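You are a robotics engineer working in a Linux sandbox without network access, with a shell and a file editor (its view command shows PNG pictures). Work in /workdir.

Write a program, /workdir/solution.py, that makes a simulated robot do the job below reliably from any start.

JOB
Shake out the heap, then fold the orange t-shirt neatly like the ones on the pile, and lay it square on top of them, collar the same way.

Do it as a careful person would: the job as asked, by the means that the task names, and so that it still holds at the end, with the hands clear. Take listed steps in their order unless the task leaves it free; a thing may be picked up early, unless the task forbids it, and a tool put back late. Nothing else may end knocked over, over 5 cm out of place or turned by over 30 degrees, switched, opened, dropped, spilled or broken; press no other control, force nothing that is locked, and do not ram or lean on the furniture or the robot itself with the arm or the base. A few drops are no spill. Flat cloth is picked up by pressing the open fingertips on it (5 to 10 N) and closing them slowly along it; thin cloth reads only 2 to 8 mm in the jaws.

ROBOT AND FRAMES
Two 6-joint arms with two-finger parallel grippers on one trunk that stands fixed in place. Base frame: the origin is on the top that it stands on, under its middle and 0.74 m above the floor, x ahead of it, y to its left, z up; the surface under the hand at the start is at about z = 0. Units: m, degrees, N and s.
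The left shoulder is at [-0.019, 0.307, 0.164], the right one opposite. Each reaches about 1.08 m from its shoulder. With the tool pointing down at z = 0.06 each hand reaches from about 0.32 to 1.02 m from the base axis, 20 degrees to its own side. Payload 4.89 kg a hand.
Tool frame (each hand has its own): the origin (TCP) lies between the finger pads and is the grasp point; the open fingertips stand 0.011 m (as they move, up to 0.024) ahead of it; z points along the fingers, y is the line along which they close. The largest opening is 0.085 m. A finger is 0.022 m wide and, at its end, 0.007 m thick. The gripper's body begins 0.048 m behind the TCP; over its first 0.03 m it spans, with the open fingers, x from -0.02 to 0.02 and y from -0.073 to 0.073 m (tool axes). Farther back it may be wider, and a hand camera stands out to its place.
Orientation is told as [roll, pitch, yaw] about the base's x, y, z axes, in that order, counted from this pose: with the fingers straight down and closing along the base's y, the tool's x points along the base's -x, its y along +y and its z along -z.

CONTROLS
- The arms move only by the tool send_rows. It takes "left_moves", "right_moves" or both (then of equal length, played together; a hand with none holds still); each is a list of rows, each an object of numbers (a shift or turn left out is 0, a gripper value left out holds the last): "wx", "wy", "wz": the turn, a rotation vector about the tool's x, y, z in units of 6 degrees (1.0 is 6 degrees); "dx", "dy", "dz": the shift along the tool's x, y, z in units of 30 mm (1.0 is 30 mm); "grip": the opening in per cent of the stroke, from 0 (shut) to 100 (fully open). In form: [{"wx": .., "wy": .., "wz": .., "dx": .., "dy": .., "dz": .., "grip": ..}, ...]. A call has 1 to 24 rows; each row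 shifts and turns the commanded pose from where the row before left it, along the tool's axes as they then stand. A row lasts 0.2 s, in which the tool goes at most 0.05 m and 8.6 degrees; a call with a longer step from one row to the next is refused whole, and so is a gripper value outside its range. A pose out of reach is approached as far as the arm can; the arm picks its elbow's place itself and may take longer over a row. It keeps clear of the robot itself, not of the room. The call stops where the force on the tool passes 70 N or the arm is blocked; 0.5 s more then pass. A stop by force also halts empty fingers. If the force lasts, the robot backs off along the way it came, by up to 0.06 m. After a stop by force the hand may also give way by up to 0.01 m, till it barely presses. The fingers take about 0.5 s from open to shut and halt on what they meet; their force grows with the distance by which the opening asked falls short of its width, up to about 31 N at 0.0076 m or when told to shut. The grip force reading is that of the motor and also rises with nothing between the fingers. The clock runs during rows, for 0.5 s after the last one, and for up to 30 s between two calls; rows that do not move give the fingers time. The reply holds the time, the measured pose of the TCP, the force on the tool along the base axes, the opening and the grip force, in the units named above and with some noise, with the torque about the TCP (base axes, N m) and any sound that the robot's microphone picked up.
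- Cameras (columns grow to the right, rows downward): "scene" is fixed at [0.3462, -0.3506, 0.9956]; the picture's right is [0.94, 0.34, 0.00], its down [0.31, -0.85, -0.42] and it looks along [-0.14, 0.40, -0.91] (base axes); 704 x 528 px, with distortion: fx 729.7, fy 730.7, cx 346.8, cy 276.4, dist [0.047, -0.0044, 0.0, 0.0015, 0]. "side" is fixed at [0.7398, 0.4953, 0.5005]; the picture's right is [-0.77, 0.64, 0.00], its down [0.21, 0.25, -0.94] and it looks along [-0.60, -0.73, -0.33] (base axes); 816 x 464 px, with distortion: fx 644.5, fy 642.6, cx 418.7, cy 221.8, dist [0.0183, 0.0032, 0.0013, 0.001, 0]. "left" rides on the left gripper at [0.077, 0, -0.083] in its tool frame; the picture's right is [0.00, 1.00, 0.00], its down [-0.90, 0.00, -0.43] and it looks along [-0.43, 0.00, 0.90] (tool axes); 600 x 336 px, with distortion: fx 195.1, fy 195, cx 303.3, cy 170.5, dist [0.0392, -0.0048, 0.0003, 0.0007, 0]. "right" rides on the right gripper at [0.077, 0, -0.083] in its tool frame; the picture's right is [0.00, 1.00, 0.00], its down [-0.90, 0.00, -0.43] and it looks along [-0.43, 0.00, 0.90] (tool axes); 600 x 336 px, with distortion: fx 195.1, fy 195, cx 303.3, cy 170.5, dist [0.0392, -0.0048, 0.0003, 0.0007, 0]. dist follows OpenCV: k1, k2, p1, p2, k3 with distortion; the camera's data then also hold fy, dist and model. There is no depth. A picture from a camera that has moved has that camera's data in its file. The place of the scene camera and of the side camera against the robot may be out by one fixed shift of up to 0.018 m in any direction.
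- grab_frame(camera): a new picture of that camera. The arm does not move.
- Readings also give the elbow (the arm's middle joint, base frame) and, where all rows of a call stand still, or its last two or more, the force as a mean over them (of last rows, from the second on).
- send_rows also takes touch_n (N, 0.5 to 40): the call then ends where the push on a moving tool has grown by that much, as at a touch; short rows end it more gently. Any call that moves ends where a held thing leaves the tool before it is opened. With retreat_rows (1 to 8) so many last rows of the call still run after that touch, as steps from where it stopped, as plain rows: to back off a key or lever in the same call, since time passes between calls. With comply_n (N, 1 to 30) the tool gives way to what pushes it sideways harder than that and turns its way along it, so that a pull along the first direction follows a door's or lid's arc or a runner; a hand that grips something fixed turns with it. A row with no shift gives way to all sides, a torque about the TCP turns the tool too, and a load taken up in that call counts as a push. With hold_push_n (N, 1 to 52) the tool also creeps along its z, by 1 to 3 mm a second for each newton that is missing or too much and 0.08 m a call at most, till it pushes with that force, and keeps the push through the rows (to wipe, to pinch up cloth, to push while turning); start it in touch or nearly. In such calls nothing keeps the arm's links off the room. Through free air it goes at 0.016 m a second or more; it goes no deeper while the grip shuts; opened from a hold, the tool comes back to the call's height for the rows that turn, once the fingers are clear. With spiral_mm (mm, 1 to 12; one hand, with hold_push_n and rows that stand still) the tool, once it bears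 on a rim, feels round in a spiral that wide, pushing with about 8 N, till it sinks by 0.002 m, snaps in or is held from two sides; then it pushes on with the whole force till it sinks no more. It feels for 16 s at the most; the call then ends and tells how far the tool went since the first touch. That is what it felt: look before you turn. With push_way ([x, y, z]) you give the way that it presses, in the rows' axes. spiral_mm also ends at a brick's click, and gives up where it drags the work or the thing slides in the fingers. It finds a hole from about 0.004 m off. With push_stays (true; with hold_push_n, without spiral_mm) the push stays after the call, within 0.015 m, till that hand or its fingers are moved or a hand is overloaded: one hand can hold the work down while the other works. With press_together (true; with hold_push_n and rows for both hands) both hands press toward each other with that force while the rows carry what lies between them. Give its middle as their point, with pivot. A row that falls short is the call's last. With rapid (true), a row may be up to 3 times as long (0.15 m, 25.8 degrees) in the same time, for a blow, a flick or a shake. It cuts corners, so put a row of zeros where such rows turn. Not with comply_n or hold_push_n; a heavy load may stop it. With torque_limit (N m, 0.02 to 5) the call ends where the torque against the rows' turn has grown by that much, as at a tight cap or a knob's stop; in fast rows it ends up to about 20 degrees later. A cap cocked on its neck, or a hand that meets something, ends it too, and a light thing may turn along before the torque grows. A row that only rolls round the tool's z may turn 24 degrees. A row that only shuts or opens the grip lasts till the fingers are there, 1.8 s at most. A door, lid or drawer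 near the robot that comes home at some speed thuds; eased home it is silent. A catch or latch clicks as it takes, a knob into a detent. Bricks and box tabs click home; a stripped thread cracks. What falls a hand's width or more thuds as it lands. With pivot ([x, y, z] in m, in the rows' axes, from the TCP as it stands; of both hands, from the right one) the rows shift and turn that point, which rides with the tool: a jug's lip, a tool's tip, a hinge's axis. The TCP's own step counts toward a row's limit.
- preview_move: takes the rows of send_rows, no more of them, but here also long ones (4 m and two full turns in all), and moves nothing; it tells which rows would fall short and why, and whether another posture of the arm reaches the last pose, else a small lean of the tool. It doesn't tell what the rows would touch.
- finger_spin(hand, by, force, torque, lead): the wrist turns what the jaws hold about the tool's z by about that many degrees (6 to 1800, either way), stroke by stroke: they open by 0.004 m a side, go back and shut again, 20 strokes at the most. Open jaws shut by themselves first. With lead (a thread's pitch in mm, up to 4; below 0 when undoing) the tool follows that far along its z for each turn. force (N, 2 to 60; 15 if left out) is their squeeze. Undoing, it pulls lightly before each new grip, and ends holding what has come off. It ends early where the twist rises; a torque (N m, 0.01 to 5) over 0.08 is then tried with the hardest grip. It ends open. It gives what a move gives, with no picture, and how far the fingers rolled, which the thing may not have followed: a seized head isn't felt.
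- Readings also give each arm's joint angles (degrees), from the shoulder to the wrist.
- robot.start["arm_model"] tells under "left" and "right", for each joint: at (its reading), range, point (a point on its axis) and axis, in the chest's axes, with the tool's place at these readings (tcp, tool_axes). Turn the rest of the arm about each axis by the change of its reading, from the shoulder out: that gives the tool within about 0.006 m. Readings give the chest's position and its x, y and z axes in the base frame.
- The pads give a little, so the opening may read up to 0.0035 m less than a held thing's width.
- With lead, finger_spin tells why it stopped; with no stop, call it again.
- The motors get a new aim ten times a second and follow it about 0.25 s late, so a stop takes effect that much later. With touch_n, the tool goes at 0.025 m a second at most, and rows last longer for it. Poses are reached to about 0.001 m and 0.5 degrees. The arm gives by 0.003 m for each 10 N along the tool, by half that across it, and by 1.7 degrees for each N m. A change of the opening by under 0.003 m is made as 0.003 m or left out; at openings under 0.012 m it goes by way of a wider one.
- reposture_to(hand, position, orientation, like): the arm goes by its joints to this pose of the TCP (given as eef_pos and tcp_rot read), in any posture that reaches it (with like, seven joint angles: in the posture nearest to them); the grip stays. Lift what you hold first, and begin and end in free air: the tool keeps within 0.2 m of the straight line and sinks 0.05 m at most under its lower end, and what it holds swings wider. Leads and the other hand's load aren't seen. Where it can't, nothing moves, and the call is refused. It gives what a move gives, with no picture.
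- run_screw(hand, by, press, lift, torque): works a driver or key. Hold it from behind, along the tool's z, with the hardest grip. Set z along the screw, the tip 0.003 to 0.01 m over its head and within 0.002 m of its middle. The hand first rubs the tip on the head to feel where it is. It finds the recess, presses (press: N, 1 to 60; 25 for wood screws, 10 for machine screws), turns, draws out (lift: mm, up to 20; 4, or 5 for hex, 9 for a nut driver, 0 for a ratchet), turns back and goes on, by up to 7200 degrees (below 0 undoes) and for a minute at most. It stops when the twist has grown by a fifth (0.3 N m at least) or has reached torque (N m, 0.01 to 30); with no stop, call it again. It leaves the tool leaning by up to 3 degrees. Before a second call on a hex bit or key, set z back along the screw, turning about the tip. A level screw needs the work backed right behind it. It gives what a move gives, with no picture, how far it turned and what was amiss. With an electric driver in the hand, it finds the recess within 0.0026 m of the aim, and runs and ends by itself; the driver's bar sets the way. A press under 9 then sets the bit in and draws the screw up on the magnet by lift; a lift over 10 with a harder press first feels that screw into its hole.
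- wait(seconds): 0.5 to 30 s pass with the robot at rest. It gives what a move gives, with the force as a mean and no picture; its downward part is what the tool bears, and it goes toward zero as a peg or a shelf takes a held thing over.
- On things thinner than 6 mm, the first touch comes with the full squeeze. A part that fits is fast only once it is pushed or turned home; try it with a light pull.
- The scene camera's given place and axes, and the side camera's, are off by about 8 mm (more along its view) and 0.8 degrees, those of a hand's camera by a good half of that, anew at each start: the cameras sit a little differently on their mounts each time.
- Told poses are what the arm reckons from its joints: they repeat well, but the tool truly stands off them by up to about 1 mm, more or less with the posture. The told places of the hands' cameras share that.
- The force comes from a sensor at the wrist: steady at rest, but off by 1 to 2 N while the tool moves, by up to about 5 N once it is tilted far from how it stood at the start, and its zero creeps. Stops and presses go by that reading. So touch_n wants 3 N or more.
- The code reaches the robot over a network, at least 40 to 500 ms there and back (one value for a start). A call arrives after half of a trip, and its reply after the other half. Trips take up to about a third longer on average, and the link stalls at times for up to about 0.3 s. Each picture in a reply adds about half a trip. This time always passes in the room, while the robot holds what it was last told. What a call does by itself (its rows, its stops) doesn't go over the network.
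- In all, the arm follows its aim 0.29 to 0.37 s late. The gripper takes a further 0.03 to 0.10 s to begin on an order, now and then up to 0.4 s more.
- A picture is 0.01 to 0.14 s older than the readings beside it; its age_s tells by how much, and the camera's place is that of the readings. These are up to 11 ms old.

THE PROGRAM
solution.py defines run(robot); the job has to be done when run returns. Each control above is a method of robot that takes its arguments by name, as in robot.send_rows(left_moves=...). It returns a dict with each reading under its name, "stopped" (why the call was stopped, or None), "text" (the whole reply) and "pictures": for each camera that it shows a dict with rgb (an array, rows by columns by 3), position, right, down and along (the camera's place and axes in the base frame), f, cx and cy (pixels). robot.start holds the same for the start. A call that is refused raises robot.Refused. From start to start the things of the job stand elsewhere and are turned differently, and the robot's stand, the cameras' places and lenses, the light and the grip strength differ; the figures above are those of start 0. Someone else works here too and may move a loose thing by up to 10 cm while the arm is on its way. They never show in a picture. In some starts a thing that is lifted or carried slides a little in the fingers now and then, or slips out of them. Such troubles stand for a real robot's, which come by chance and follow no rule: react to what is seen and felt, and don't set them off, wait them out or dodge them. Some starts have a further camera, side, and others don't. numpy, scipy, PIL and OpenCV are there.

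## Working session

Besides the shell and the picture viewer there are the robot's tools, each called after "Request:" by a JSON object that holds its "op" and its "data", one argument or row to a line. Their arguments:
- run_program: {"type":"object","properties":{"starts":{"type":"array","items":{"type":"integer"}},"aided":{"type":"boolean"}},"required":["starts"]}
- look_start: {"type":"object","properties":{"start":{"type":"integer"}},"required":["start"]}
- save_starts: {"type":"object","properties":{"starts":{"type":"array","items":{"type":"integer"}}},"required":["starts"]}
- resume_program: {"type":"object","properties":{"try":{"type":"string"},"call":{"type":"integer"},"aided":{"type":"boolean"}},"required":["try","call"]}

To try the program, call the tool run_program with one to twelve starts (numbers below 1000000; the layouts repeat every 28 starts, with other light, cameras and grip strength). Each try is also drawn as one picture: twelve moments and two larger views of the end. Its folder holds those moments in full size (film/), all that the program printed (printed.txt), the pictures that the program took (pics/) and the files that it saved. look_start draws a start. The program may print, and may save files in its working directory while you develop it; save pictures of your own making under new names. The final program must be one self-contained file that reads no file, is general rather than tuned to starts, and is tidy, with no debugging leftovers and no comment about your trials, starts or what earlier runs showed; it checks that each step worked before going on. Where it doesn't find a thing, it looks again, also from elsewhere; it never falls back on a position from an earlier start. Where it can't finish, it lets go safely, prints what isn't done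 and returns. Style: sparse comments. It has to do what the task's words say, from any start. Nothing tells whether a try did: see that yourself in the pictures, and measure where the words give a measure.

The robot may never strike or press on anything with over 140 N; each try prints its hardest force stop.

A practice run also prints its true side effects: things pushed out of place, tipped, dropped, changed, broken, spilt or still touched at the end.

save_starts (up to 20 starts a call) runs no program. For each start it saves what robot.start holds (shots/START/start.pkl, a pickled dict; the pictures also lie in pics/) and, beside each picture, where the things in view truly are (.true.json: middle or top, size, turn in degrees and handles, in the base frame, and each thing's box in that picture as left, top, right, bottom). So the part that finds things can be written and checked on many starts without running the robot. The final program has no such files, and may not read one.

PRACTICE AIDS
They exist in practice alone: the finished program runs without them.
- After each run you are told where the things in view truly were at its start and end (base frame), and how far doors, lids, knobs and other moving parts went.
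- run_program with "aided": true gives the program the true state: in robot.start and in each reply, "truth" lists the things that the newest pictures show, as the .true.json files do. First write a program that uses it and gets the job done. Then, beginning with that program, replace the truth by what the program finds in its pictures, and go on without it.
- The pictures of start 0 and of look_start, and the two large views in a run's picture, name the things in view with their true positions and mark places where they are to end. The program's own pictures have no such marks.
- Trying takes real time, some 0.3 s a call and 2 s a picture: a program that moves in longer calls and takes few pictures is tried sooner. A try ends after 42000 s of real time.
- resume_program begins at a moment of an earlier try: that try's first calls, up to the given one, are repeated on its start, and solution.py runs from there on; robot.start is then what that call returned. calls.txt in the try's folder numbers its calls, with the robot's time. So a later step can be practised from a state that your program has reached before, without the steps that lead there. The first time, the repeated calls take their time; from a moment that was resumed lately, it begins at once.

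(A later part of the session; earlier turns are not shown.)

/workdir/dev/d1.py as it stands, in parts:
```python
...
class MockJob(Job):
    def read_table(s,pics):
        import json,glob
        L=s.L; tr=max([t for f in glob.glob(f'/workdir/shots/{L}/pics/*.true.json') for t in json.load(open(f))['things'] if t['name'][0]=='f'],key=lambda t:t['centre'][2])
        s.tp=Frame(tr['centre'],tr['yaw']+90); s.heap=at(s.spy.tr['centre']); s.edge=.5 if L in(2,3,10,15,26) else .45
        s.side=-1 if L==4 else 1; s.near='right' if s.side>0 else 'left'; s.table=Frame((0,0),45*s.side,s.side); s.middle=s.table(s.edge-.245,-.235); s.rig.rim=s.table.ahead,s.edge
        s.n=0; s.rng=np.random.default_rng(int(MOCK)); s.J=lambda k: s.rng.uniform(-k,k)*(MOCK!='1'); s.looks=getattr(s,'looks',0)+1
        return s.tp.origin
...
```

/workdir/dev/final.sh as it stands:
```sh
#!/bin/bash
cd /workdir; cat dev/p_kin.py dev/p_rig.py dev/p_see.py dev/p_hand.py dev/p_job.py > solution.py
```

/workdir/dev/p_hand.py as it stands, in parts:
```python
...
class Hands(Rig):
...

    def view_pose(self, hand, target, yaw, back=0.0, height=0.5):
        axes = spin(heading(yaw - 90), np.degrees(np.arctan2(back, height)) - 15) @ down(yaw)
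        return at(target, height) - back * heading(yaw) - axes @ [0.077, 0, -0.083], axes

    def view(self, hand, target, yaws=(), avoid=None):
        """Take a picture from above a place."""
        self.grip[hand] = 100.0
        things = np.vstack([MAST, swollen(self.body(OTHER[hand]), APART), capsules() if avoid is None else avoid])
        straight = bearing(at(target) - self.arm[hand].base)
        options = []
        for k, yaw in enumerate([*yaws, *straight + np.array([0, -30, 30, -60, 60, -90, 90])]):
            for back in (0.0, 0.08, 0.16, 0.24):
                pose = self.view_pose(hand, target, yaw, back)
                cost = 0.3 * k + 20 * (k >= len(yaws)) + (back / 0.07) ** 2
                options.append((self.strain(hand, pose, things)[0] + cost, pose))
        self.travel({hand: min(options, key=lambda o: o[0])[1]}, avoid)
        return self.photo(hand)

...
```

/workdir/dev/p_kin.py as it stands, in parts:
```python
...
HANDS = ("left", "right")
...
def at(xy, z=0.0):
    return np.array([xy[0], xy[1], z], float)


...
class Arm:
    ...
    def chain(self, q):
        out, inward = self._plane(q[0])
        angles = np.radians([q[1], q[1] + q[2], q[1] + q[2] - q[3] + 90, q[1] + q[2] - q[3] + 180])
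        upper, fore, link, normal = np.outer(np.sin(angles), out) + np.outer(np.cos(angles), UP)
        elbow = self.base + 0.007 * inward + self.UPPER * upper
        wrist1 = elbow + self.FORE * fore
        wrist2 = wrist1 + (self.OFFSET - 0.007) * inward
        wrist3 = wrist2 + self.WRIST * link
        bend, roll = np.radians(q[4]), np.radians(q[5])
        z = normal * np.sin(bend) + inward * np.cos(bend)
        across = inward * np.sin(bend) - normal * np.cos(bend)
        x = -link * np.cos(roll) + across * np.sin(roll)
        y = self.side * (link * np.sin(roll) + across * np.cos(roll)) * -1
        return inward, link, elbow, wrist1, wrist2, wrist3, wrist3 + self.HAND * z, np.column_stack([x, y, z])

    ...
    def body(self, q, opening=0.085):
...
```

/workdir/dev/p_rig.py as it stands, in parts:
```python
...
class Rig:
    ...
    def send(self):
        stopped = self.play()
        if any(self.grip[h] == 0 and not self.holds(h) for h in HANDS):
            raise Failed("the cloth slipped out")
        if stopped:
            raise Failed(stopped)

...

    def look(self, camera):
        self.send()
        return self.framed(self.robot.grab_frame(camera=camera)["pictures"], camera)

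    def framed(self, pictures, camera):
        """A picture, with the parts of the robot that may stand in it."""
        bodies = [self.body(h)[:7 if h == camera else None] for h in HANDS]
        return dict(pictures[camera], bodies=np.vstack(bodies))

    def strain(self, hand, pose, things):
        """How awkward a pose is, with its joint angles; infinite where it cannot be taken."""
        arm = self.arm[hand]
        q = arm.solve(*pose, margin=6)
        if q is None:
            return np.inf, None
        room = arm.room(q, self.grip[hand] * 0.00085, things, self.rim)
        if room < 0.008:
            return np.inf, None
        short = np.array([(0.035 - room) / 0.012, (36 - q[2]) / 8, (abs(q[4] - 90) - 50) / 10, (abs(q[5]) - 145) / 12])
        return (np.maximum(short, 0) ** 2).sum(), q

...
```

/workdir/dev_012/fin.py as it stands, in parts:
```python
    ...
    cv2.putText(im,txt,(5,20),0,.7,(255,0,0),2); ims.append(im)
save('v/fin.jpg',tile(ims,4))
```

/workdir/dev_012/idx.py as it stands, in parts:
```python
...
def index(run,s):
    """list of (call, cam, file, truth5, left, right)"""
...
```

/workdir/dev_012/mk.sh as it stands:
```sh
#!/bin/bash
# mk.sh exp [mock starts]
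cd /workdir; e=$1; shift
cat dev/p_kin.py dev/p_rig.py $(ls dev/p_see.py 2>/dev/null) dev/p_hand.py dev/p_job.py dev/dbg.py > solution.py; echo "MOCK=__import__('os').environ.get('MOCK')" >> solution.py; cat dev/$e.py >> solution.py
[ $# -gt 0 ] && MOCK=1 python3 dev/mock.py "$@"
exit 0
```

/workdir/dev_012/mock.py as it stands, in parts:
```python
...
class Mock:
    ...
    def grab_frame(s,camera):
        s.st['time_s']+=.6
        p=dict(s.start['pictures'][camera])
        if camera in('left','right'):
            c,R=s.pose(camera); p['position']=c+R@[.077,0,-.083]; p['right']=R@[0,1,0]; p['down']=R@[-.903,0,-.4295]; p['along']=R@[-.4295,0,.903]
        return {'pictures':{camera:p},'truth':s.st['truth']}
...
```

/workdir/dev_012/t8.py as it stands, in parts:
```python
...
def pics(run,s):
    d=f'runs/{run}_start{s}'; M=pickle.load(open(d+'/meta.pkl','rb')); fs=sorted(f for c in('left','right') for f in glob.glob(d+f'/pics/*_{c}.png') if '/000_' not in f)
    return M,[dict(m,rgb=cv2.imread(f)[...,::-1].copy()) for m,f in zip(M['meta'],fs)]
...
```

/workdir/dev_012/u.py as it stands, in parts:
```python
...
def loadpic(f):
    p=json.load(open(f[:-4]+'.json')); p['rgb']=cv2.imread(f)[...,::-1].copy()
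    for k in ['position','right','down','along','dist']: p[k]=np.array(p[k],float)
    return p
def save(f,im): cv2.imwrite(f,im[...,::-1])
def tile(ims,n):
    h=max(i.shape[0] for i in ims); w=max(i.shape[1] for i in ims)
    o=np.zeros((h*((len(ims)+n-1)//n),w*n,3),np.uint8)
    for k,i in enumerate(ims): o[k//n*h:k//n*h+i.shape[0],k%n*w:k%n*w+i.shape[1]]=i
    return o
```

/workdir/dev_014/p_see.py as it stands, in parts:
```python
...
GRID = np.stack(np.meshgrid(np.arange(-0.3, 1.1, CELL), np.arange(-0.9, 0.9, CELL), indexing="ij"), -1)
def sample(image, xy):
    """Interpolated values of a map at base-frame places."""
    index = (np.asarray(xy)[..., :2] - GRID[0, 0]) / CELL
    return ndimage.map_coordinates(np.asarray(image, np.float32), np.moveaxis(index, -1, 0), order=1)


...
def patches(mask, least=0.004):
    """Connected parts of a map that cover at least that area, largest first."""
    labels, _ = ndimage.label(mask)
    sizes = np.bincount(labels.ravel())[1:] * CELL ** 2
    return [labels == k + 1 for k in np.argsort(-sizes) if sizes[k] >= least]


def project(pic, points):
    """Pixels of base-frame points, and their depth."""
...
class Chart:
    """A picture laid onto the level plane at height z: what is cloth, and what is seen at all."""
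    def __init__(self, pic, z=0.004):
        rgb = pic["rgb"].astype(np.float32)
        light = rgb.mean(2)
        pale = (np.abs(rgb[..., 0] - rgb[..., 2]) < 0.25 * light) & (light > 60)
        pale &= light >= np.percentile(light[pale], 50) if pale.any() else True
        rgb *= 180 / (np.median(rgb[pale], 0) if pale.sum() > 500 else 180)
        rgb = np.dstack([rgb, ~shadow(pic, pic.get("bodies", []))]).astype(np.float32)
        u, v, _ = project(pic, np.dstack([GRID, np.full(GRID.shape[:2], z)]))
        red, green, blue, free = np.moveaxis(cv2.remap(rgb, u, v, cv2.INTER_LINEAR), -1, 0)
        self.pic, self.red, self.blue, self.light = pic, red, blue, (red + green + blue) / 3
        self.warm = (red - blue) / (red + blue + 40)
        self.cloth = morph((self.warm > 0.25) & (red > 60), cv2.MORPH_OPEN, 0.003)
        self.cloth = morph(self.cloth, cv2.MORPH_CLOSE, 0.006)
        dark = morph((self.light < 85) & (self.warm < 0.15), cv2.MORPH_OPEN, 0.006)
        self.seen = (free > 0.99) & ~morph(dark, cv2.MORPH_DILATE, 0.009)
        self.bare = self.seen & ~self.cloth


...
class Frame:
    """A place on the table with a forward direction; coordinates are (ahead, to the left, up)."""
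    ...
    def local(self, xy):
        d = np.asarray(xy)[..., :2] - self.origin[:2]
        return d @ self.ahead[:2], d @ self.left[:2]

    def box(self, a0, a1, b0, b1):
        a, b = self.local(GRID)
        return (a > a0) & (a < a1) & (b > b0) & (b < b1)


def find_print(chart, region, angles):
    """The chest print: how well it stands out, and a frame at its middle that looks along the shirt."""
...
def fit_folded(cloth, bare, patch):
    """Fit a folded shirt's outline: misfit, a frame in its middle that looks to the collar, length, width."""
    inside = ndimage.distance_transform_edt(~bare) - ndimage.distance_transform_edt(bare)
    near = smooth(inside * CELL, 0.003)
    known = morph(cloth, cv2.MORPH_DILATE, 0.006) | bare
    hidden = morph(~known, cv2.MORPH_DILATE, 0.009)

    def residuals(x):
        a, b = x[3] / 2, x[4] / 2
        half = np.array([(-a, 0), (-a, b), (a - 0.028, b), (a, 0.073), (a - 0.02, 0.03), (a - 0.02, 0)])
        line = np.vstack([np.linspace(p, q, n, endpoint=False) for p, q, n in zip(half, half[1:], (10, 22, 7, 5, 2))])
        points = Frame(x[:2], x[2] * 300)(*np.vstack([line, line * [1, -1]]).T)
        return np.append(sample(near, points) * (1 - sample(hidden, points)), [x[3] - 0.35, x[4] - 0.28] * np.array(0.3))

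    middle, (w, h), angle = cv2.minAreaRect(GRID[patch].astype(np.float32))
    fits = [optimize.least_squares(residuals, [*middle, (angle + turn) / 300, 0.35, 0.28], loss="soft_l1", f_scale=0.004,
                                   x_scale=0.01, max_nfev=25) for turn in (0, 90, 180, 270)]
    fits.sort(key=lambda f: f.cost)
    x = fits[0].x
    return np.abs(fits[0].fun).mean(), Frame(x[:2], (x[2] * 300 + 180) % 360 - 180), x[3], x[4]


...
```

```bash
cd /workdir; grep -h '^half' runs/014_start*/log.txt runs/013_start*/log.txt | cut -c1-60; grep -h '^flat' runs/014_start*/log.txt; diff <(sed -n '/def bench/,/def halve/p' dev/sol_014.py) <(sed -n '/def bench/,/def halve/p' dev/p_job.py); python3 - <<'E'
import pickle
s=pickle.load(open('/workdir/shots/0/start.pkl','rb')); print(s['arm_model']['right']['point'][0], s['chest position'])
E
```

```text
half 0.19 [ 0.183 -0.001] 1.0 (np.float64(0.1905634920634920
half 0.19 [0.184 0.001] 4.8 (np.float64(0.1912), np.float64(
half 0.2 [ 0.189 -0.002] 0.3 (np.float64(0.19790000000000002
half 0.21 [ 0.187 -0.005] 1.9 (np.float64(0.1910384615384615
half 0.18 [0.179 0.   ] 0.6 (np.float64(0.18033333333333335)
half 0.2 [ 0.184 -0.007] 0.2 (np.float64(0.18524285714285715
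half 0.19 [ 0.184 -0.004] 0.8 (np.float64(0.18975), np.float
half 0.22 [0.186 0.004] 1.2 (np.float64(0.191), np.float64(-
half 0.2 [ 0.191 -0.016] -0.6 (np.float64(0.1893166666666666
half 0.18 [ 0.179 -0.005] 0.8 (np.float64(0.1922225274725274
half 0.2 [ 0.183 -0.004] 0.3 (np.float64(0.1927559523809524)
half 0.2 [ 0.18  -0.002] -0.1 (np.float64(0.1862307692307692
half 0.2 [ 0.184 -0.004] 1.5 None
half 0.2 [ 0.178 -0.   ] 0.6 (np.float64(0.196), np.float64(
half 0.2 [ 0.182 -0.004] -0.6 (np.float64(0.1873333333333333
half 0.19 [ 0.178 -0.002] 0.5 (np.float64(0.1832), np.float6
half 0.2 [0.179 0.004] 2.1 (np.float64(0.1858), np.float64(-
half 0.19 [0.187 0.006] 1.2 (np.float64(0.1881036789297659),
half 0.19 [ 0.171 -0.004] 0.6 (np.float64(0.1863055555555555
half 0.2 [0.181 0.002] -0.0 (np.float64(0.187), np.float64(0
half 0.2 [ 0.181 -0.004] 0.2 (np.float64(0.182), np.float64(
half 0.18 [ 0.181 -0.005] 0.5 (np.float64(0.188), np.float64
half 0.21 [ 0.177 -0.006] 1.5 (np.float64(0.1854752941176470
flat 0.21 [ 0.137 -0.003] 0.3
flat 0.19 [ 0.184 -0.   ] 2.3
flat 0.02 [ 0.136 -0.075] 1.5
flat 0.2 [0.183 0.003] 0.7
flat 0.21 [0.141 0.025] -3.6
flat 0.01 [ 0.195 -0.068] 0.7
flat 0.19 [0.192 0.065] -5.9
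flat 0.19 [0.113 0.006] 1.4
flat 0.2 [ 0.129 -0.001] -0.1
flat 0.22 [ 0.14  -0.031] 5.6
flat 0.21 [ 0.151 -0.013] 2.0
flat 0.19 [ 0.133 -0.005] 1.8
flat 0.2 [0.126 0.009] -0.6
3c3
<         angle = self.table.angle + (self.side * P["turn"] if self.held == self.side else 180)
---
>         angle = self.table.angle + (self.side * 65 if self.held == self.side else 180)
[0.06, -0.42, 0.0] [0.0002, 0.0002, 0.1639]
```

```bash
cd /workdir; python3 - <<'E'
s=open('dev/p_kin.py').read()
s=s.replace("y = self.side * (link * np.sin(roll) + across * np.cos(roll)) * -1","y = -self.side * (link * np.sin(roll) + across * np.cos(roll))")
open('dev/p_kin.py','w').write(s)
s=open('dev/p_rig.py').read()
a=s.index("    def look(self, camera):"); b=s.index("    def strain(")
s=s[:a]+'''    def look(self, camera):
        """A picture, with the parts of the robot that may stand in it."""
        self.send()
        bodies = [self.body(h)[:7 if h == camera else None] for h in HANDS]
        return dict(self.robot.grab_frame(camera=camera)["pictures"][camera], bodies=np.vstack(bodies))

'''+s[b:]
open('dev/p_rig.py','w').write(s)
s=open('dev/p_see.py').read()
s=s.replace("self.pic, self.red, self.blue, self.light = pic, red, blue, (red + green + blue) / 3\n        self.warm = (red - blue) / (red + blue + 40)","self.red, self.blue, self.light = red, blue, (red + green + blue) / 3\n        warm = (red - blue) / (red + blue + 40)").replace("self.warm","warm")
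s=s.replace('''        pale &= light >= np.percentile(light[pale], 50) if pale.any() else True
''','''        if pale.any():
            pale &= light >= np.median(light[pale])
''')
open('dev/p_see.py','w').write(s)
E
dev/final.sh; python3 - <<'E'
import re,ast,collections
s=open('/workdir/solution.py').read(); t=ast.parse(s)
names=collections.Counter(re.findall(r'[A-Za-z_]\w*',s))
defs=[n.name for n in ast.walk(t) if isinstance(n,(ast.FunctionDef,ast.ClassDef))]+[n.id for n in ast.walk(t) if isinstance(n,ast.Name) and isinstance(n.ctx,ast.Store)]+[n.attr for n in ast.walk(t) if isinstance(n,ast.Attribute) and isinstance(n.ctx,ast.Store)]
print('once:',sorted({d for d in defs if names[d]<2}))
# locals stored but never read
for f in ast.walk(t):
    if isinstance(f,ast.FunctionDef):
        st={n.id for n in ast.walk(f) if isinstance(n,ast.Name) and isinstance(n.ctx,ast.Store)}|{a.arg for a in f.args.args}
        ld={n.id for n in ast.walk(f) if isinstance(n,ast.Name) and isinstance(n.ctx,ast.Load)}
        if st-ld-{'_','self'}: print(f.name,st-ld-{'_','self'})
print(len(s.split('\n')),'lines; longest',sorted(map(len,s.split('\n')))[-8:]); print([l for l in s.split('\n') if 'print(' in l and 'find_print' not in l])
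E
python3 dev/off.py 014 1008 | cut -c1-300; dev/mk.sh d1; FAULT=quiet MOCK=1 python3 dev/mock.py 4 7; dev/final.sh; cp solution.py dev/sol_017.py
```

```text
once: ['__call__', 'w']
fit_folded {'w', 'h'}
view_pose {'hand'}
1351 lines; longest [132, 134, 134, 135, 135, 136, 137, 138]
['                print("Starting over:", trouble)', '        print(f"Not done: {job.left_to_do} ({trouble}).")']
1008 ink 0.19 0.19 0.19; heap 0.04; hem 2; flat [-0.118 -0.003]; top [0.002 0.002]; half [0.085 0.021]; check None; check None; table [ 0.57 -0.37  0.  ]
4 t=181 ok
7 t=186 ok
```

```bash
cd /workdir; sed -i 's/middle, (w, h), angle = cv2.minAreaRect/middle, _, angle = cv2.minAreaRect/' dev/p_see.py; sed -i 's/    def view_pose(self, hand, target, yaw, back=0.0, height=0.5):/    @staticmethod\n    def view_pose(target, yaw, back, height=0.5):/; s/self.view_pose(hand, target, yaw, back)/self.view_pose(target, yaw, back)/' dev/p_hand.py; dev/mk.sh d1; FAULT=quiet MOCK=1 python3 dev/mock.py 4 7; dev/final.sh; cp solution.py dev/sol_017.py; head -20 solution.py; tail -12 solution.py
```

```text
4 t=181 ok
7 t=186 ok
"""Shake out a t-shirt, fold it, and lay it on a pile of folded ones.

The shirt is passed from corner to corner till it hangs by its sleeves, then taken by its hem and laid print up.
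Lifted by a line across it, it folds in half; lifted by a line along it and laid on the pile, both sides fold under.
"""

import contextlib
import itertools

import numpy as np
import cv2
from scipy import ndimage, optimize, stats
from scipy.spatial.transform import Rotation

HANDS = ("left", "right")
OTHER = {"left": "right", "right": "left"}
UP = np.array([0.0, 0.0, 1.0])
TOOL_DOWN = np.diag([-1.0, 1.0, -1.0])


                self.let_go()
                self.keeper = OTHER[self.keeper]
            self.rig.forget()


def run(robot):
    job = Job(robot)
    try:
        job.run()
    except Failed as trouble:
        job.let_go()
        print(f"Not done: {job.left_to_do} ({trouble}).")
```

Request:
{"op": "run_program", "data": {
  "starts": [2016,2017,2018,2019,2020,2021,2022,2023,2024,2025,2026,2027]
}}

```text
start 2016: the program ran to its end; ended at 239 s after 84 calls; force stops 0; side effects: none; picture: runs/017_start2016/film.png
truly, at the start (base frame, m): orange t-shirt middle [0.22, -0.123, 0.044], its own corners (two of the hem, then the upper outer ends) [[0.28, -0.051, 0.004], [0.225, -0.144, 0.002], [0.188, 0.022, 0.012], [0.311, -0.116, 0.001]], the middle of its top edge [0.12, -0.178, 0.005], 12% lying open; folded orange t-shirt middle [0.578, -0.368, 0.029], turned -49.0 degrees; folded orange t-shirt middle [0.583, -0.366, 0.009], turned -52.0 degrees
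truly, at the end (base frame, m): orange t-shirt middle [0.567, -0.378, 0.051], its own corners (two of the hem, then the upper outer ends) [[0.644, -0.266, 0.05], [0.687, -0.319, 0.041], [0.583, -0.312, 0.04], [0.623, -0.389, 0.048]], the middle of its top edge [0.694, -0.247, 0.041], 29% lying open; folded orange t-shirt middle [0.578, -0.368, 0.029], turned -49.0 degrees; folded orange t-shirt middle [0.583, -0.366, 0.009], turned -52.0 degrees

start 2017: the program ran to its end; ended at 203 s after 71 calls; force stops 0; side effects: none; picture: runs/017_start2017/film.png
truly, at the start (base frame, m): orange t-shirt middle [0.22, -0.123, 0.044], its own corners (two of the hem, then the upper outer ends) [[0.28, -0.051, 0.004], [0.225, -0.144, 0.002], [0.188, 0.022, 0.012], [0.311, -0.116, 0.001]], the middle of its top edge [0.12, -0.178, 0.005], 12% lying open; folded orange t-shirt middle [0.548, -0.406, 0.029], turned -34.0 degrees; folded orange t-shirt middle [0.541, -0.397, 0.009], turned -37.0 degrees
truly, at the end (base frame, m): orange t-shirt middle [0.538, -0.421, 0.051], its own corners (two of the hem, then the upper outer ends) [[0.593, -0.284, 0.042], [0.638, -0.341, 0.041], [0.549, -0.362, 0.04], [0.601, -0.41, 0.054]], the middle of its top edge [0.641, -0.268, 0.041], 30% lying open; folded orange t-shirt middle [0.548, -0.406, 0.029], turned -34.0 degrees; folded orange t-shirt middle [0.541, -0.397, 0.009], turned -37.0 degrees

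start 2018: the program ran to its end; ended at 230 s after 83 calls; force stops 0; side effects: none; picture: runs/017_start2018/film.png
truly, at the start (base frame, m): orange t-shirt middle [0.22, -0.052, 0.044], its own corners (two of the hem, then the upper outer ends) [[0.28, 0.02, 0.004], [0.225, -0.073, 0.002], [0.188, 0.093, 0.012], [0.311, -0.046, 0.001]], the middle of its top edge [0.12, -0.108, 0.005], 12% lying open; folded orange t-shirt middle [0.589, -0.248, 0.029], turned -30.0 degrees; folded orange t-shirt middle [0.585, -0.243, 0.009], turned -32.0 degrees
truly, at the end (base frame, m): orange t-shirt middle [0.577, -0.264, 0.05], its own corners (two of the hem, then the upper outer ends) [[0.62, -0.136, 0.044], [0.681, -0.176, 0.041], [0.564, -0.222, 0.04], [0.63, -0.214, 0.054]], the middle of its top edge [0.67, -0.106, 0.041], 30% lying open; folded orange t-shirt middle [0.589, -0.248, 0.029], turned -30.0 degrees; folded orange t-shirt middle [0.585, -0.243, 0.009], turned -32.0 degrees

start 2019: the program ran to its end; ended at 221 s after 81 calls; force stops 0; side effects: none; picture: runs/017_start2019/film.png
truly, at the start (base frame, m): orange t-shirt middle [0.22, -0.052, 0.044], its own corners (two of the hem, then the upper outer ends) [[0.28, 0.02, 0.004], [0.225, -0.073, 0.002], [0.188, 0.093, 0.012], [0.311, -0.046, 0.001]], the middle of its top edge [0.12, -0.108, 0.005], 12% lying open; folded orange t-shirt middle [0.565, -0.341, 0.029], turned -45.0 degrees; folded orange t-shirt middle [0.567, -0.335, 0.009], turned -47.0 degrees
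truly, at the end (base frame, m): orange t-shirt middle [0.555, -0.355, 0.05], its own corners (two of the hem, then the upper outer ends) [[0.634, -0.246, 0.05], [0.696, -0.31, 0.04], [0.562, -0.314, 0.04], [0.592, -0.36, 0.056]], the middle of its top edge [0.677, -0.219, 0.041], 30% lying open; folded orange t-shirt middle [0.565, -0.341, 0.029], turned -45.0 degrees; folded orange t-shirt middle [0.567, -0.335, 0.009], turned -47.0 degrees

start 2020: the program ran to its end; ended at 202 s after 70 calls; force stops 0; side effects: none; picture: runs/017_start2020/film.png
truly, at the start (base frame, m): orange t-shirt middle [0.194, 0.149, 0.044], its own corners (two of the hem, then the upper outer ends) [[0.122, 0.21, 0.004], [0.215, 0.155, 0.002], [0.048, 0.117, 0.012], [0.187, 0.24, 0.001]], the middle of its top edge [0.249, 0.049, 0.005], 12% lying open; folded orange t-shirt middle [0.441, 0.491, 0.029], turned 67.0 degrees; folded orange t-shirt middle [0.442, 0.491, 0.009], turned 64.0 degrees
truly, at the end (base frame, m): orange t-shirt middle [0.457, 0.477, 0.052], its own corners (two of the hem, then the upper outer ends) [[0.309, 0.506, 0.051], [0.353, 0.561, 0.04], [0.422, 0.445, 0.04], [0.411, 0.554, 0.049]], the middle of its top edge [0.304, 0.561, 0.041], 27% lying open; folded orange t-shirt middle [0.441, 0.491, 0.029], turned 67.0 degrees; folded orange t-shirt middle [0.442, 0.491, 0.009], turned 64.0 degrees

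start 2021: the program ran to its end; ended at 222 s after 71 calls; force stops 0; side effects: none; picture: runs/017_start2021/film.png
truly, at the start (base frame, m): orange t-shirt middle [0.22, -0.123, 0.044], its own corners (two of the hem, then the upper outer ends) [[0.28, -0.051, 0.004], [0.225, -0.144, 0.002], [0.188, 0.022, 0.012], [0.311, -0.116, 0.001]], the middle of its top edge [0.12, -0.178, 0.005], 12% lying open; folded orange t-shirt middle [0.593, -0.359, 0.029], turned -23.0 degrees; folded orange t-shirt middle [0.594, -0.361, 0.009], turned -25.0 degrees
truly, at the end (base frame, m): orange t-shirt middle [0.587, -0.379, 0.052], its own corners (two of the hem, then the upper outer ends) [[0.593, -0.238, 0.051], [0.651, -0.287, 0.043], [0.575, -0.306, 0.04], [0.64, -0.317, 0.049]], the middle of its top edge [0.651, -0.21, 0.041], 30% lying open; folded orange t-shirt middle [0.593, -0.359, 0.029], turned -23.0 degrees; folded orange t-shirt middle [0.594, -0.361, 0.009], turned -25.0 degrees

start 2022: the program ran to its end; ended at 189 s after 71 calls; force stops 0; side effects: none; picture: runs/017_start2022/film.png
truly, at the start (base frame, m): orange t-shirt middle [0.22, -0.123, 0.044], its own corners (two of the hem, then the upper outer ends) [[0.28, -0.051, 0.004], [0.225, -0.144, 0.002], [0.188, 0.022, 0.012], [0.311, -0.116, 0.001]], the middle of its top edge [0.12, -0.178, 0.005], 12% lying open; folded orange t-shirt middle [0.549, -0.305, 0.029], turned -55.0 degrees; folded orange t-shirt middle [0.55, -0.301, 0.009], turned -57.0 degrees
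truly, at the end (base frame, m): orange t-shirt middle [0.534, -0.318, 0.051], its own corners (two of the hem, then the upper outer ends) [[0.628, -0.195, 0.053], [0.638, -0.267, 0.041], [0.557, -0.258, 0.04], [0.588, -0.336, 0.051]], the middle of its top edge [0.675, -0.202, 0.041], 29% lying open; folded orange t-shirt middle [0.549, -0.305, 0.029], turned -55.0 degrees; folded orange t-shirt middle [0.55, -0.301, 0.009], turned -57.0 degrees

start 2023: the program ran to its end; ended at 216 s after 70 calls; force stops 0; side effects: none; picture: runs/017_start2023/film.png
truly, at the start (base frame, m): orange t-shirt middle [0.22, -0.123, 0.044], its own corners (two of the hem, then the upper outer ends) [[0.28, -0.051, 0.004], [0.225, -0.144, 0.002], [0.188, 0.022, 0.012], [0.311, -0.116, 0.001]], the middle of its top edge [0.12, -0.178, 0.005], 12% lying open; folded orange t-shirt middle [0.61, -0.35, 0.029], turned -43.0 degrees; folded orange t-shirt middle [0.61, -0.343, 0.009], turned -46.0 degrees
truly, at the end (base frame, m): orange t-shirt middle [0.598, -0.368, 0.051], its own corners (two of the hem, then the upper outer ends) [[0.637, -0.229, 0.05], [0.711, -0.317, 0.043], [0.617, -0.302, 0.04], [0.668, -0.364, 0.049]], the middle of its top edge [0.712, -0.231, 0.041], 30% lying open; folded orange t-shirt middle [0.61, -0.35, 0.029], turned -43.0 degrees; folded orange t-shirt middle [0.61, -0.343, 0.009], turned -46.0 degrees

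start 2024: the program ran to its end; ended at 194 s after 70 calls; force stops 0; side effects: none; picture: runs/017_start2024/film.png
truly, at the start (base frame, m): orange t-shirt middle [0.22, -0.123, 0.044], its own corners (two of the hem, then the upper outer ends) [[0.28, -0.051, 0.004], [0.225, -0.144, 0.002], [0.188, 0.022, 0.012], [0.311, -0.116, 0.001]], the middle of its top edge [0.12, -0.178, 0.005], 12% lying open; folded orange t-shirt middle [0.588, -0.411, 0.029], turned -42.0 degrees; folded orange t-shirt middle [0.586, -0.403, 0.009], turned -44.0 degrees
truly, at the end (base frame, m): orange t-shirt middle [0.564, -0.434, 0.05], its own corners (two of the hem, then the upper outer ends) [[0.629, -0.276, 0.05], [0.642, -0.372, 0.041], [0.549, -0.39, 0.04], [0.637, -0.397, 0.047]], the middle of its top edge [0.69, -0.299, 0.041], 30% lying open; folded orange t-shirt middle [0.588, -0.411, 0.029], turned -41.0 degrees; folded orange t-shirt middle [0.586, -0.403, 0.009], turned -44.0 degrees

start 2025: the program ran to its end; ended at 206 s after 72 calls; force stops 0; side effects: none; picture: runs/017_start2025/film.png
truly, at the start (base frame, m): orange t-shirt middle [0.22, -0.123, 0.044], its own corners (two of the hem, then the upper outer ends) [[0.28, -0.051, 0.004], [0.225, -0.144, 0.002], [0.188, 0.022, 0.012], [0.311, -0.116, 0.001]], the middle of its top edge [0.12, -0.178, 0.005], 12% lying open; folded orange t-shirt middle [0.601, -0.354, 0.029], turned -48.0 degrees; folded orange t-shirt middle [0.606, -0.351, 0.009], turned -51.0 degrees
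truly, at the end (base frame, m): orange t-shirt middle [0.589, -0.366, 0.051], its own corners (two of the hem, then the upper outer ends) [[0.678, -0.243, 0.05], [0.711, -0.315, 0.041], [0.594, -0.32, 0.04], [0.653, -0.373, 0.054]], the middle of its top edge [0.717, -0.243, 0.041], 29% lying open; folded orange t-shirt middle [0.601, -0.354, 0.029], turned -48.0 degrees; folded orange t-shirt middle [0.606, -0.351, 0.009], turned -51.0 degrees

start 2026: the program ran to its end; ended at 226 s after 82 calls; force stops 0; side effects: none; picture: runs/017_start2026/film.png
truly, at the start (base frame, m): orange t-shirt middle [0.22, -0.052, 0.044], its own corners (two of the hem, then the upper outer ends) [[0.28, 0.02, 0.004], [0.225, -0.073, 0.002], [0.188, 0.093, 0.012], [0.311, -0.046, 0.001]], the middle of its top edge [0.12, -0.108, 0.005], 12% lying open; folded orange t-shirt middle [0.55, -0.34, 0.029], turned -47.0 degrees; folded orange t-shirt middle [0.552, -0.336, 0.009], turned -49.0 degrees
truly, at the end (base frame, m): orange t-shirt middle [0.541, -0.348, 0.051], its own corners (two of the hem, then the upper outer ends) [[0.619, -0.247, 0.04], [0.683, -0.287, 0.04], [0.565, -0.288, 0.04], [0.589, -0.348, 0.05]], the middle of its top edge [0.665, -0.219, 0.041], 29% lying open; folded orange t-shirt middle [0.55, -0.34, 0.029], turned -47.0 degrees; folded orange t-shirt middle [0.552, -0.336, 0.009], turned -49.0 degrees

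start 2027: the program ran to its end; ended at 203 s after 71 calls; force stops 0; side effects: none; picture: runs/017_start2027/film.png
truly, at the start (base frame, m): orange t-shirt middle [0.22, -0.123, 0.044], its own corners (two of the hem, then the upper outer ends) [[0.28, -0.051, 0.004], [0.225, -0.144, 0.002], [0.188, 0.022, 0.012], [0.311, -0.116, 0.001]], the middle of its top edge [0.12, -0.178, 0.005], 12% lying open; folded orange t-shirt middle [0.558, -0.395, 0.029], turned -44.0 degrees; folded orange t-shirt middle [0.559, -0.388, 0.009], turned -47.0 degrees
truly, at the end (base frame, m): orange t-shirt middle [0.541, -0.41, 0.05], its own corners (two of the hem, then the upper outer ends) [[0.614, -0.285, 0.041], [0.665, -0.349, 0.041], [0.546, -0.351, 0.04], [0.594, -0.42, 0.048]], the middle of its top edge [0.664, -0.276, 0.041], 30% lying open; folded orange t-shirt middle [0.558, -0.395, 0.029], turned -44.0 degrees; folded orange t-shirt middle [0.559, -0.388, 0.009], turned -47.0 degrees
```

```bash
cd /workdir; for s in $(seq 2016 2027); do echo "$s: $(cat runs/017_start$s/printed.txt)"; done; ls runs/017_start2016 runs/017_start2016/pics | head -50; cat runs/017_start2016/pics/$(ls runs/017_start2016/pics | grep json | tail -1) | head -c 600; cat dev/u.py
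```

```text
2016: 
2017: 
2018: 
2019: 
2020: 
2021: 
2022: 
2023: 
2024: 
2025: 
2026: 
2027: 
runs/017_start2016:
calls.txt
film
film.png
pics
printed.txt
solution.py

runs/017_start2016/pics:
000_left.json
000_left.png
000_right.json
000_right.png
000_scene.json
000_scene.png
000_side.json
000_side.png
002_left.json
002_left.png
003_right.json
003_right.png
006_right.json
006_right.png
008_right.json
008_right.png
011_right.json
011_right.png
016_right.json
016_right.png
019_left.json
019_left.png
029_right.json
029_right.png
041_left.json
041_left.png
042_right.json
042_right.png
047_right.json
047_right.png
058_left.json
058_left.png
059_right.json
059_right.png
064_left.json
064_left.png
080_right.json
080_right.png
091_right.json
091_right.png
093_right.json
{"position": [0.5755, -0.3701, 0.4981], "right": [-0.0994, 0.9951, 0.0016], "down": [0.9785, 0.0975, 0.1817], "along": [0.1806, 0.0195, -0.9834], "f": 195.1, "cx": 303.3, "cy": 170.5, "fy": 195.0, "dist": [0.0392, -0.0048, 0.0003, 0.0007, 0], "model": "radial", "age_s": 0.04}import pickle,json,numpy as np,cv2,glob,os
def project(p,P):
    P=np.asarray(P,float); d=P-np.asarray(p['position'])
    z=d@np.asarray(p['along']); zz=np.where(z>1e-3,z,1e-3)
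    x=d@np.asarray(p['right'])/zz; y=d@np.asarray(p['down'])/zz
    k1,k2,p1,p2,k3=p['dist']; r2=x*x+y*y
    ok=(z>1e-3)&(r2<4.0)
    f=1+k1*r2+k2*r2*r2+k3*r2**3
    u=(x*f+2*p1*x*y+p2*(r2+2*x*x))*p['f']+p['cx']; v=(y*f+p1*(r2+2*y*y)+2*p2*x*y)*p['fy']+p['cy']
    return np.where(ok,u,-1e4),np.where(ok,v,-1e4)
def ortho(p,x0=-0.6,x1=1.1,y0=-1.0,y1=1.0,res=0.003,z=0):
    xs=np.arange(x1,x0,-res); ys=np.arange(y1,y0,-res)
    X,Y=np.meshgrid(xs,ys,indexing='ij')
    u,v=project(p,np.stack([X,Y,X*0+z],-1))
    return cv2.remap(p['rgb'],u.astype('f4'),v.astype('f4'),cv2.INTER_LINEAR)
def grid(im,x0=-0.6,x1=1.1,y0=-1.0,y1=1.0,res=0.003):
    im=im.copy()
    for x in np.arange(-1,1.3,.2):
        r=int((x1-x)/res); cv2.line(im,(0,r),(im.shape[1],r),(0,200,0),1); cv2.putText(im,'%.1f'%x,(2,r-2),0,.4,(255,255,0))
    for y in np.arange(-1.2,1.3,.2):
        c=int((y1-y)/res); cv2.line(im,(c,0),(c,im.shape[0]),(0,200,0),1); cv2.putText(im,'%.1f'%y,(c+2,12),0,.4,(255,255,0))
    return im
def loadpic(f):
    p=json.load(open(f[:-4]+'.json')); p['rgb']=cv2.imread(f)[...,::-1].copy()
    for k in ['position','right','down','along','dist']: p[k]=np.array(p[k],float)
    return p
def save(f,im): cv2.imwrite(f,im[...,::-1])
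def tile(ims,n):
    h=max(i.shape[0] for i in ims); w=max(i.shape[1] for i in ims)
    o=np.zeros((h*((len(ims)+n-1)//n),w*n,3),np.uint8)
    for k,i in enumerate(ims): o[k//n*h:k//n*h+i.shape[0],k%n*w:k%n*w+i.shape[1]]=i
    return o
```

```bash
cd /workdir; cat > dev/jd.py <<'E'
import sys
from t8 import *
# jd.py run starts : final top view of unaided tries in the pile's true frame (camera error taken out by the picture of the bare pile)
run=sys.argv[1]; ims=[]
for s in sys.argv[2].split(','):
    d=f'runs/{run}_start{s}'; L=int(s)%28; cam='left' if L==4 else 'right'
    tr=max([t for f in glob.glob(f'shots/{L}/pics/*.true.json') for t in json.load(open(f))['things'] if t['name'][0]=='f'],key=lambda t:t['centre'][2])
    F=Frame(tr['centre'],tr['yaw']+90); ps=[loadpic(f) for f in sorted(glob.glob(d+f'/pics/*_{cam}.png'))]
    last=ps[-1]; same=[p for p in ps[:-1] if np.linalg.norm(p['position']-last['position'])<.03]; bare=same[0]
    c=Chart(bare,.03); pa=[p for p in patches(c.cloth,.05) if sample(p,F.origin[None])[0]>.5][0]; _,f0,l0,w0=fit_folded(c.cloth,c.bare,pa); _,m0=find_print(Chart(bare,.039),F.box(-.1,.1,-.1,.1),F.angle+np.arange(-8,9,2))
    shift=f0.origin-F(-.0035); G_=Frame(F.origin+shift,F.angle)
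    c1=Chart(last,.052); _,m1=find_print(Chart(last,.06),F.box(-.1,.1,-.1,.1),F.angle+np.arange(-14,15,2))
    pa=[p for p in patches(c1.cloth,.05) if sample(p,F.origin[None])[0]>.5][0]; a,b=G_.local(GRID[pa])
    print(s,'bare pile %.3f x %.3f'%(l0,w0),'| outline a %.3f..%.3f b %.3f..%.3f'%(a.min(),a.max(),b.min(),b.max()),'| print shift %.3f %.3f turn %.1f'%(*m0.local(m1.origin),m1.angle-m0.angle))
    r=.001; n=240; a,b=np.meshgrid(np.arange(n,-n,-1)*r,np.arange(n,-n,-1)*r,indexing='ij')
    u,v=project(last,G_(a,b,.052)); im=cv2.remap(last['rgb'],u.astype('f4'),v.astype('f4'),cv2.INTER_CUBIC)
    g=im.astype(float); k=g[140:340,160:320].mean((0,1)); im=np.clip((g-k)*1.7+k*1.05,0,255).astype(np.uint8)
    for g,col in((0,(0,255,0)),(25,(0,0,255)),(-25,(0,0,255))): cv2.rectangle(im,(n-143-g,n-186-g),(n+143+g,n+186+g),col,1)
    cv2.putText(im,s,(5,20),0,.7,(255,0,0),2); ims.append(im)
save('v/fin.jpg',tile(ims,4))
E
python3 dev/jd.py 017 $(seq -s, 2016 2027)
```

```text
2016 bare pile 0.352 x 0.275 | outline a -0.181..0.184 b -0.152..0.142 | print shift 0.014 -0.001 turn 1.5
2017 bare pile 0.350 x 0.273 | outline a -0.187..0.171 b -0.136..0.151 | print shift 0.002 0.004 turn 3.0
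2018 bare pile 0.356 x 0.277 | outline a -0.191..0.179 b -0.155..0.152 | print shift 0.011 -0.003 turn -0.9
2019 bare pile 0.351 x 0.274 | outline a -0.172..0.186 b -0.166..0.154 | print shift 0.016 0.005 turn 2.4
2020 bare pile 0.352 x 0.275 | outline a -0.180..0.175 b -0.138..0.143 | print shift 0.000 -0.005 turn -5.8
2021 bare pile 0.348 x 0.272 | outline a -0.191..0.176 b -0.146..0.146 | print shift 0.013 -0.005 turn 0.9
2022 bare pile 0.352 x 0.274 | outline a -0.180..0.178 b -0.154..0.144 | print shift 0.012 -0.000 turn 2.2
2023 bare pile 0.348 x 0.271 | outline a -0.190..0.164 b -0.157..0.138 | print shift 0.005 -0.005 turn 1.3
2024 bare pile 0.357 x 0.279 | outline a -0.218..0.162 b -0.148..0.161 | print shift -0.012 0.007 turn -2.6
2025 bare pile 0.363 x 0.283 | outline a -0.195..0.170 b -0.147..0.160 | print shift -0.004 0.014 turn 0.6
2026 bare pile 0.354 x 0.276 | outline a -0.201..0.171 b -0.135..0.155 | print shift 0.002 0.006 turn 3.1
2027 bare pile 0.351 x 0.274 | outline a -0.183..0.176 b -0.151..0.152 | print shift 0.011 0.001 turn 0.5
```

View /workdir/v/fin.jpg

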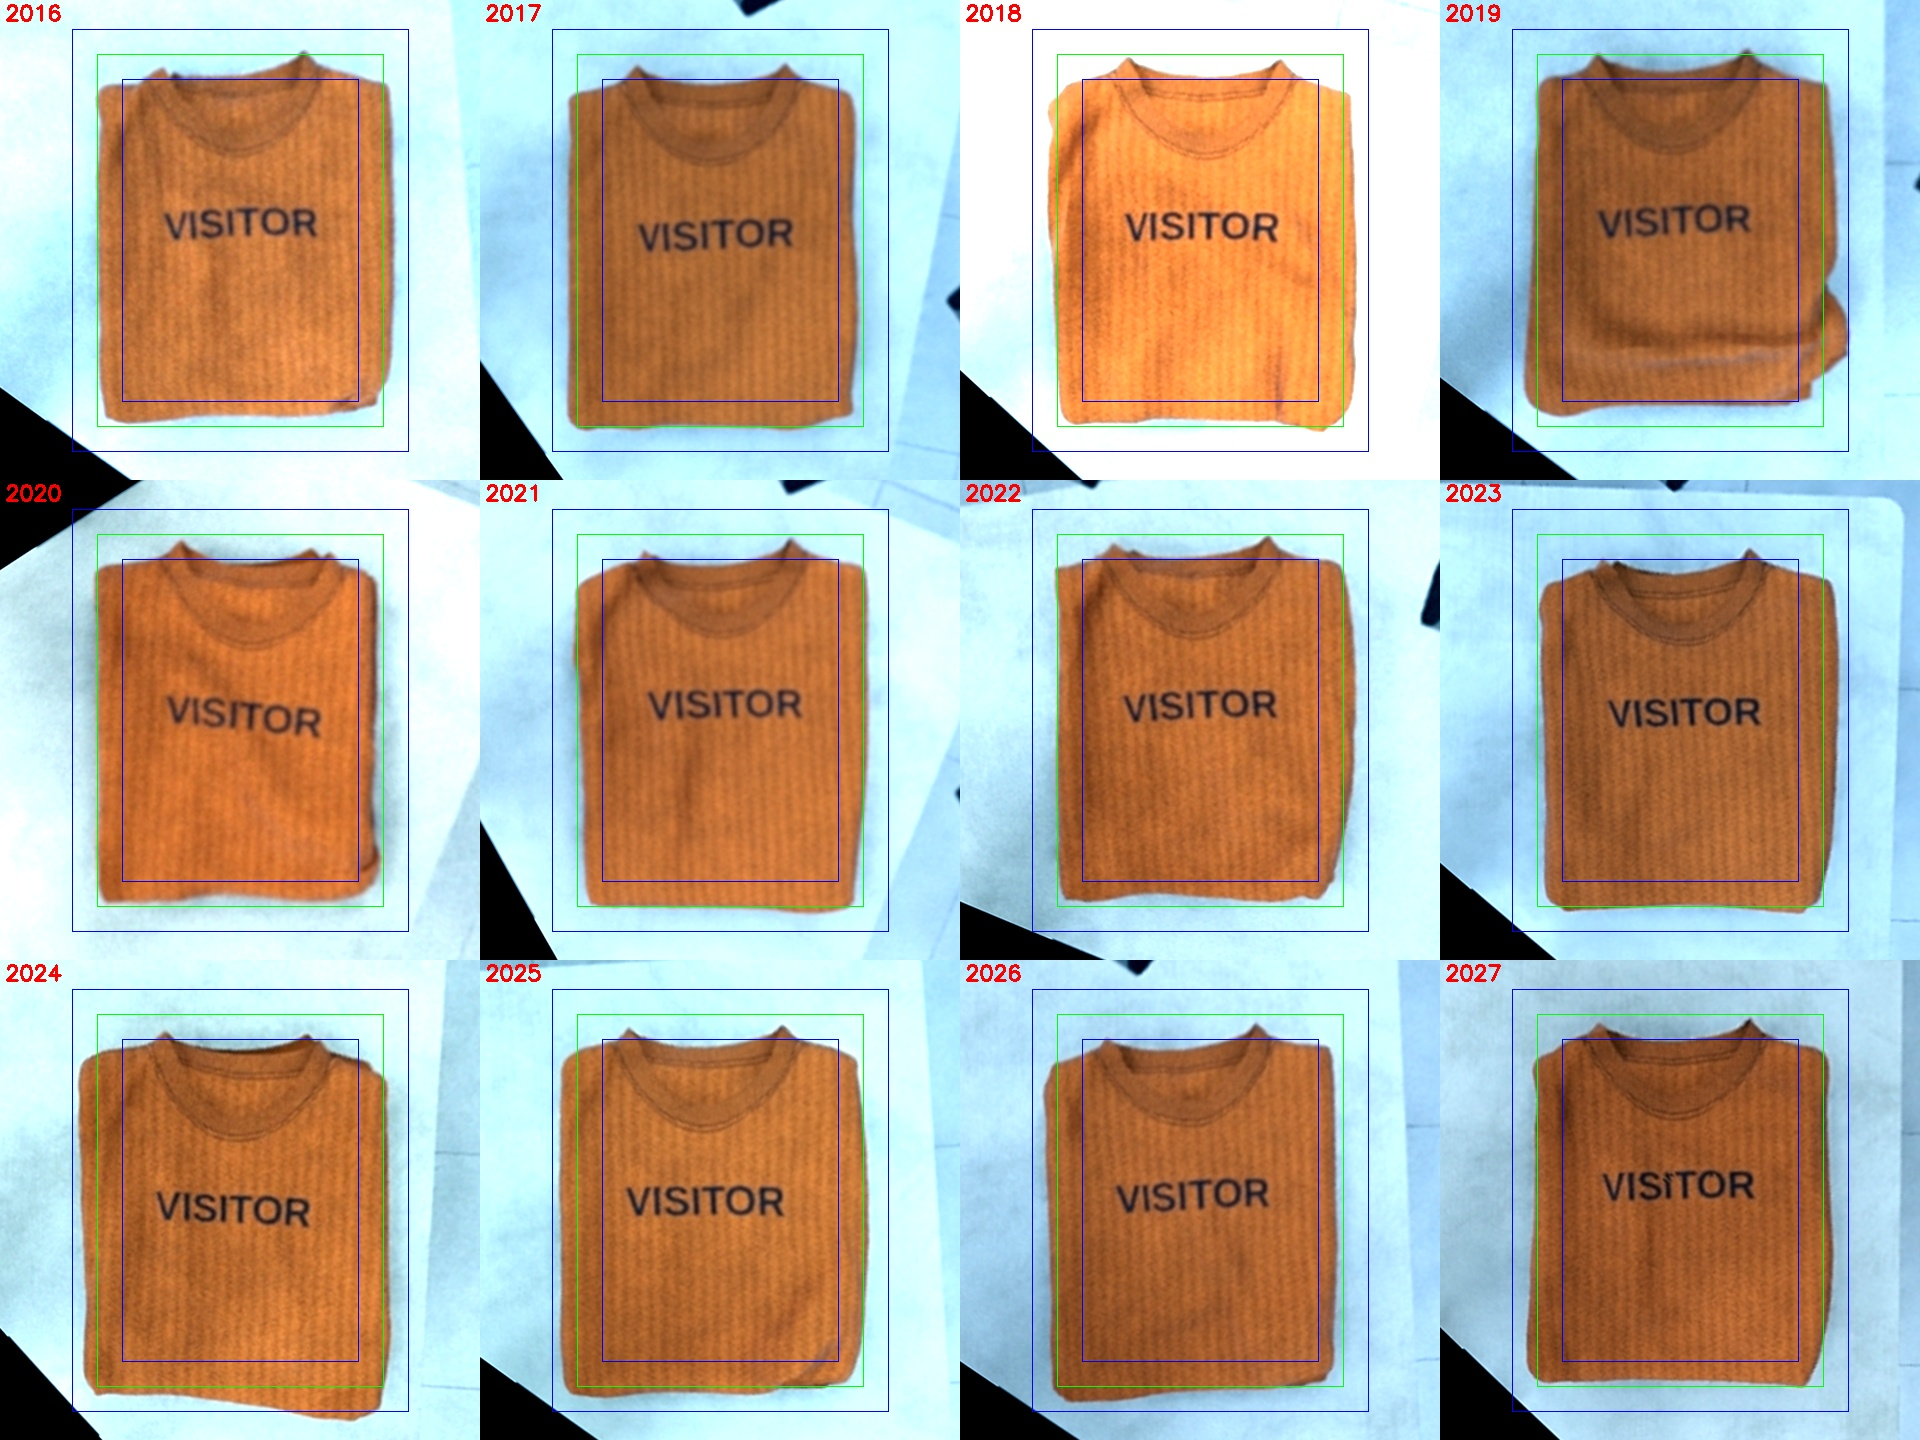

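```bash
cd /workdir; cat > dev/hf.py <<'E'
import sys
from t8 import *
# hf.py run starts : flat lay and half fold of unaided tries (pictures 4 and 2 before the last of the near hand)
run=sys.argv[1]; ims=[[],[]]
for s in sys.argv[2].split(','):
    d=f'runs/{run}_start{s}'; L=int(s)%28; cam='left' if L==4 else 'right'; sd=-1 if L==4 else 1
    ps=[loadpic(f) for f in sorted(glob.glob(d+f'/pics/*_{cam}.png'))]
    for k,p in enumerate((ps[-4],ps[-2])):
        f=Frame(Frame((0,0),45*sd)(.25,-.2*sd),45*sd) if k==0 else Frame(at(p['position']),110 if sd>0 else 135)
        r=.0015; a,b=np.meshgrid(np.arange(200,-200,-1)*r,np.arange(240,-240,-1)*r,indexing='ij')
        u,v=project(p,f(a,b,.005)); im=cv2.remap(p['rgb'],u.astype('f4'),v.astype('f4'),cv2.INTER_CUBIC)
        g=im.astype(float); m=g[170:230,200:280].mean((0,1)); im=np.clip((g-m)*1.7+m*1.05,0,255).astype(np.uint8)
        cv2.putText(im,s,(6,20),0,.6,(255,0,0),2); ims[k].append(im)
save('v/a.jpg',tile(ims[0]+ims[1],len(ims[0])))
E
python3 dev/hf.py 017 2019,2024,2025,2026; cat runs/017_start2019/calls.txt | tail -22; ls runs/017_start2019/film runs/017_start2024/film
```

```text
60 154.7 s send_rows
61 157.8 s send_rows
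62 162.0 s send_rows
63 165.6 s send_rows
64 167.8 s send_rows
65 172.3 s send_rows
66 172.4 s grab_frame
67 176.2 s send_rows
68 176.3 s grab_frame
69 180.7 s send_rows
70 188.9 s send_rows
71 193.2 s send_rows
72 196.3 s send_rows
73 199.5 s send_rows
74 203.5 s send_rows
75 205.0 s send_rows
76 209.3 s send_rows
77 212.2 s send_rows
78 214.9 s send_rows
79 217.7 s send_rows
80 220.4 s send_rows
81 220.5 s grab_frame
runs/017_start2019/film:
00_0s.png
01_11s.png
02_30s.png
03_44s.png
04_59s.png
05_79s.png
06_95s.png
07_123s.png
08_141s.png
09_162s.png
10_200s.png
11_221s.png

runs/017_start2024/film:
00_0s.png
01_14s.png
02_34s.png
03_53s.png
04_68s.png
05_86s.png
06_101s.png
07_120s.png
08_136s.png
09_163s.png
10_183s.png
11_194s.png
```

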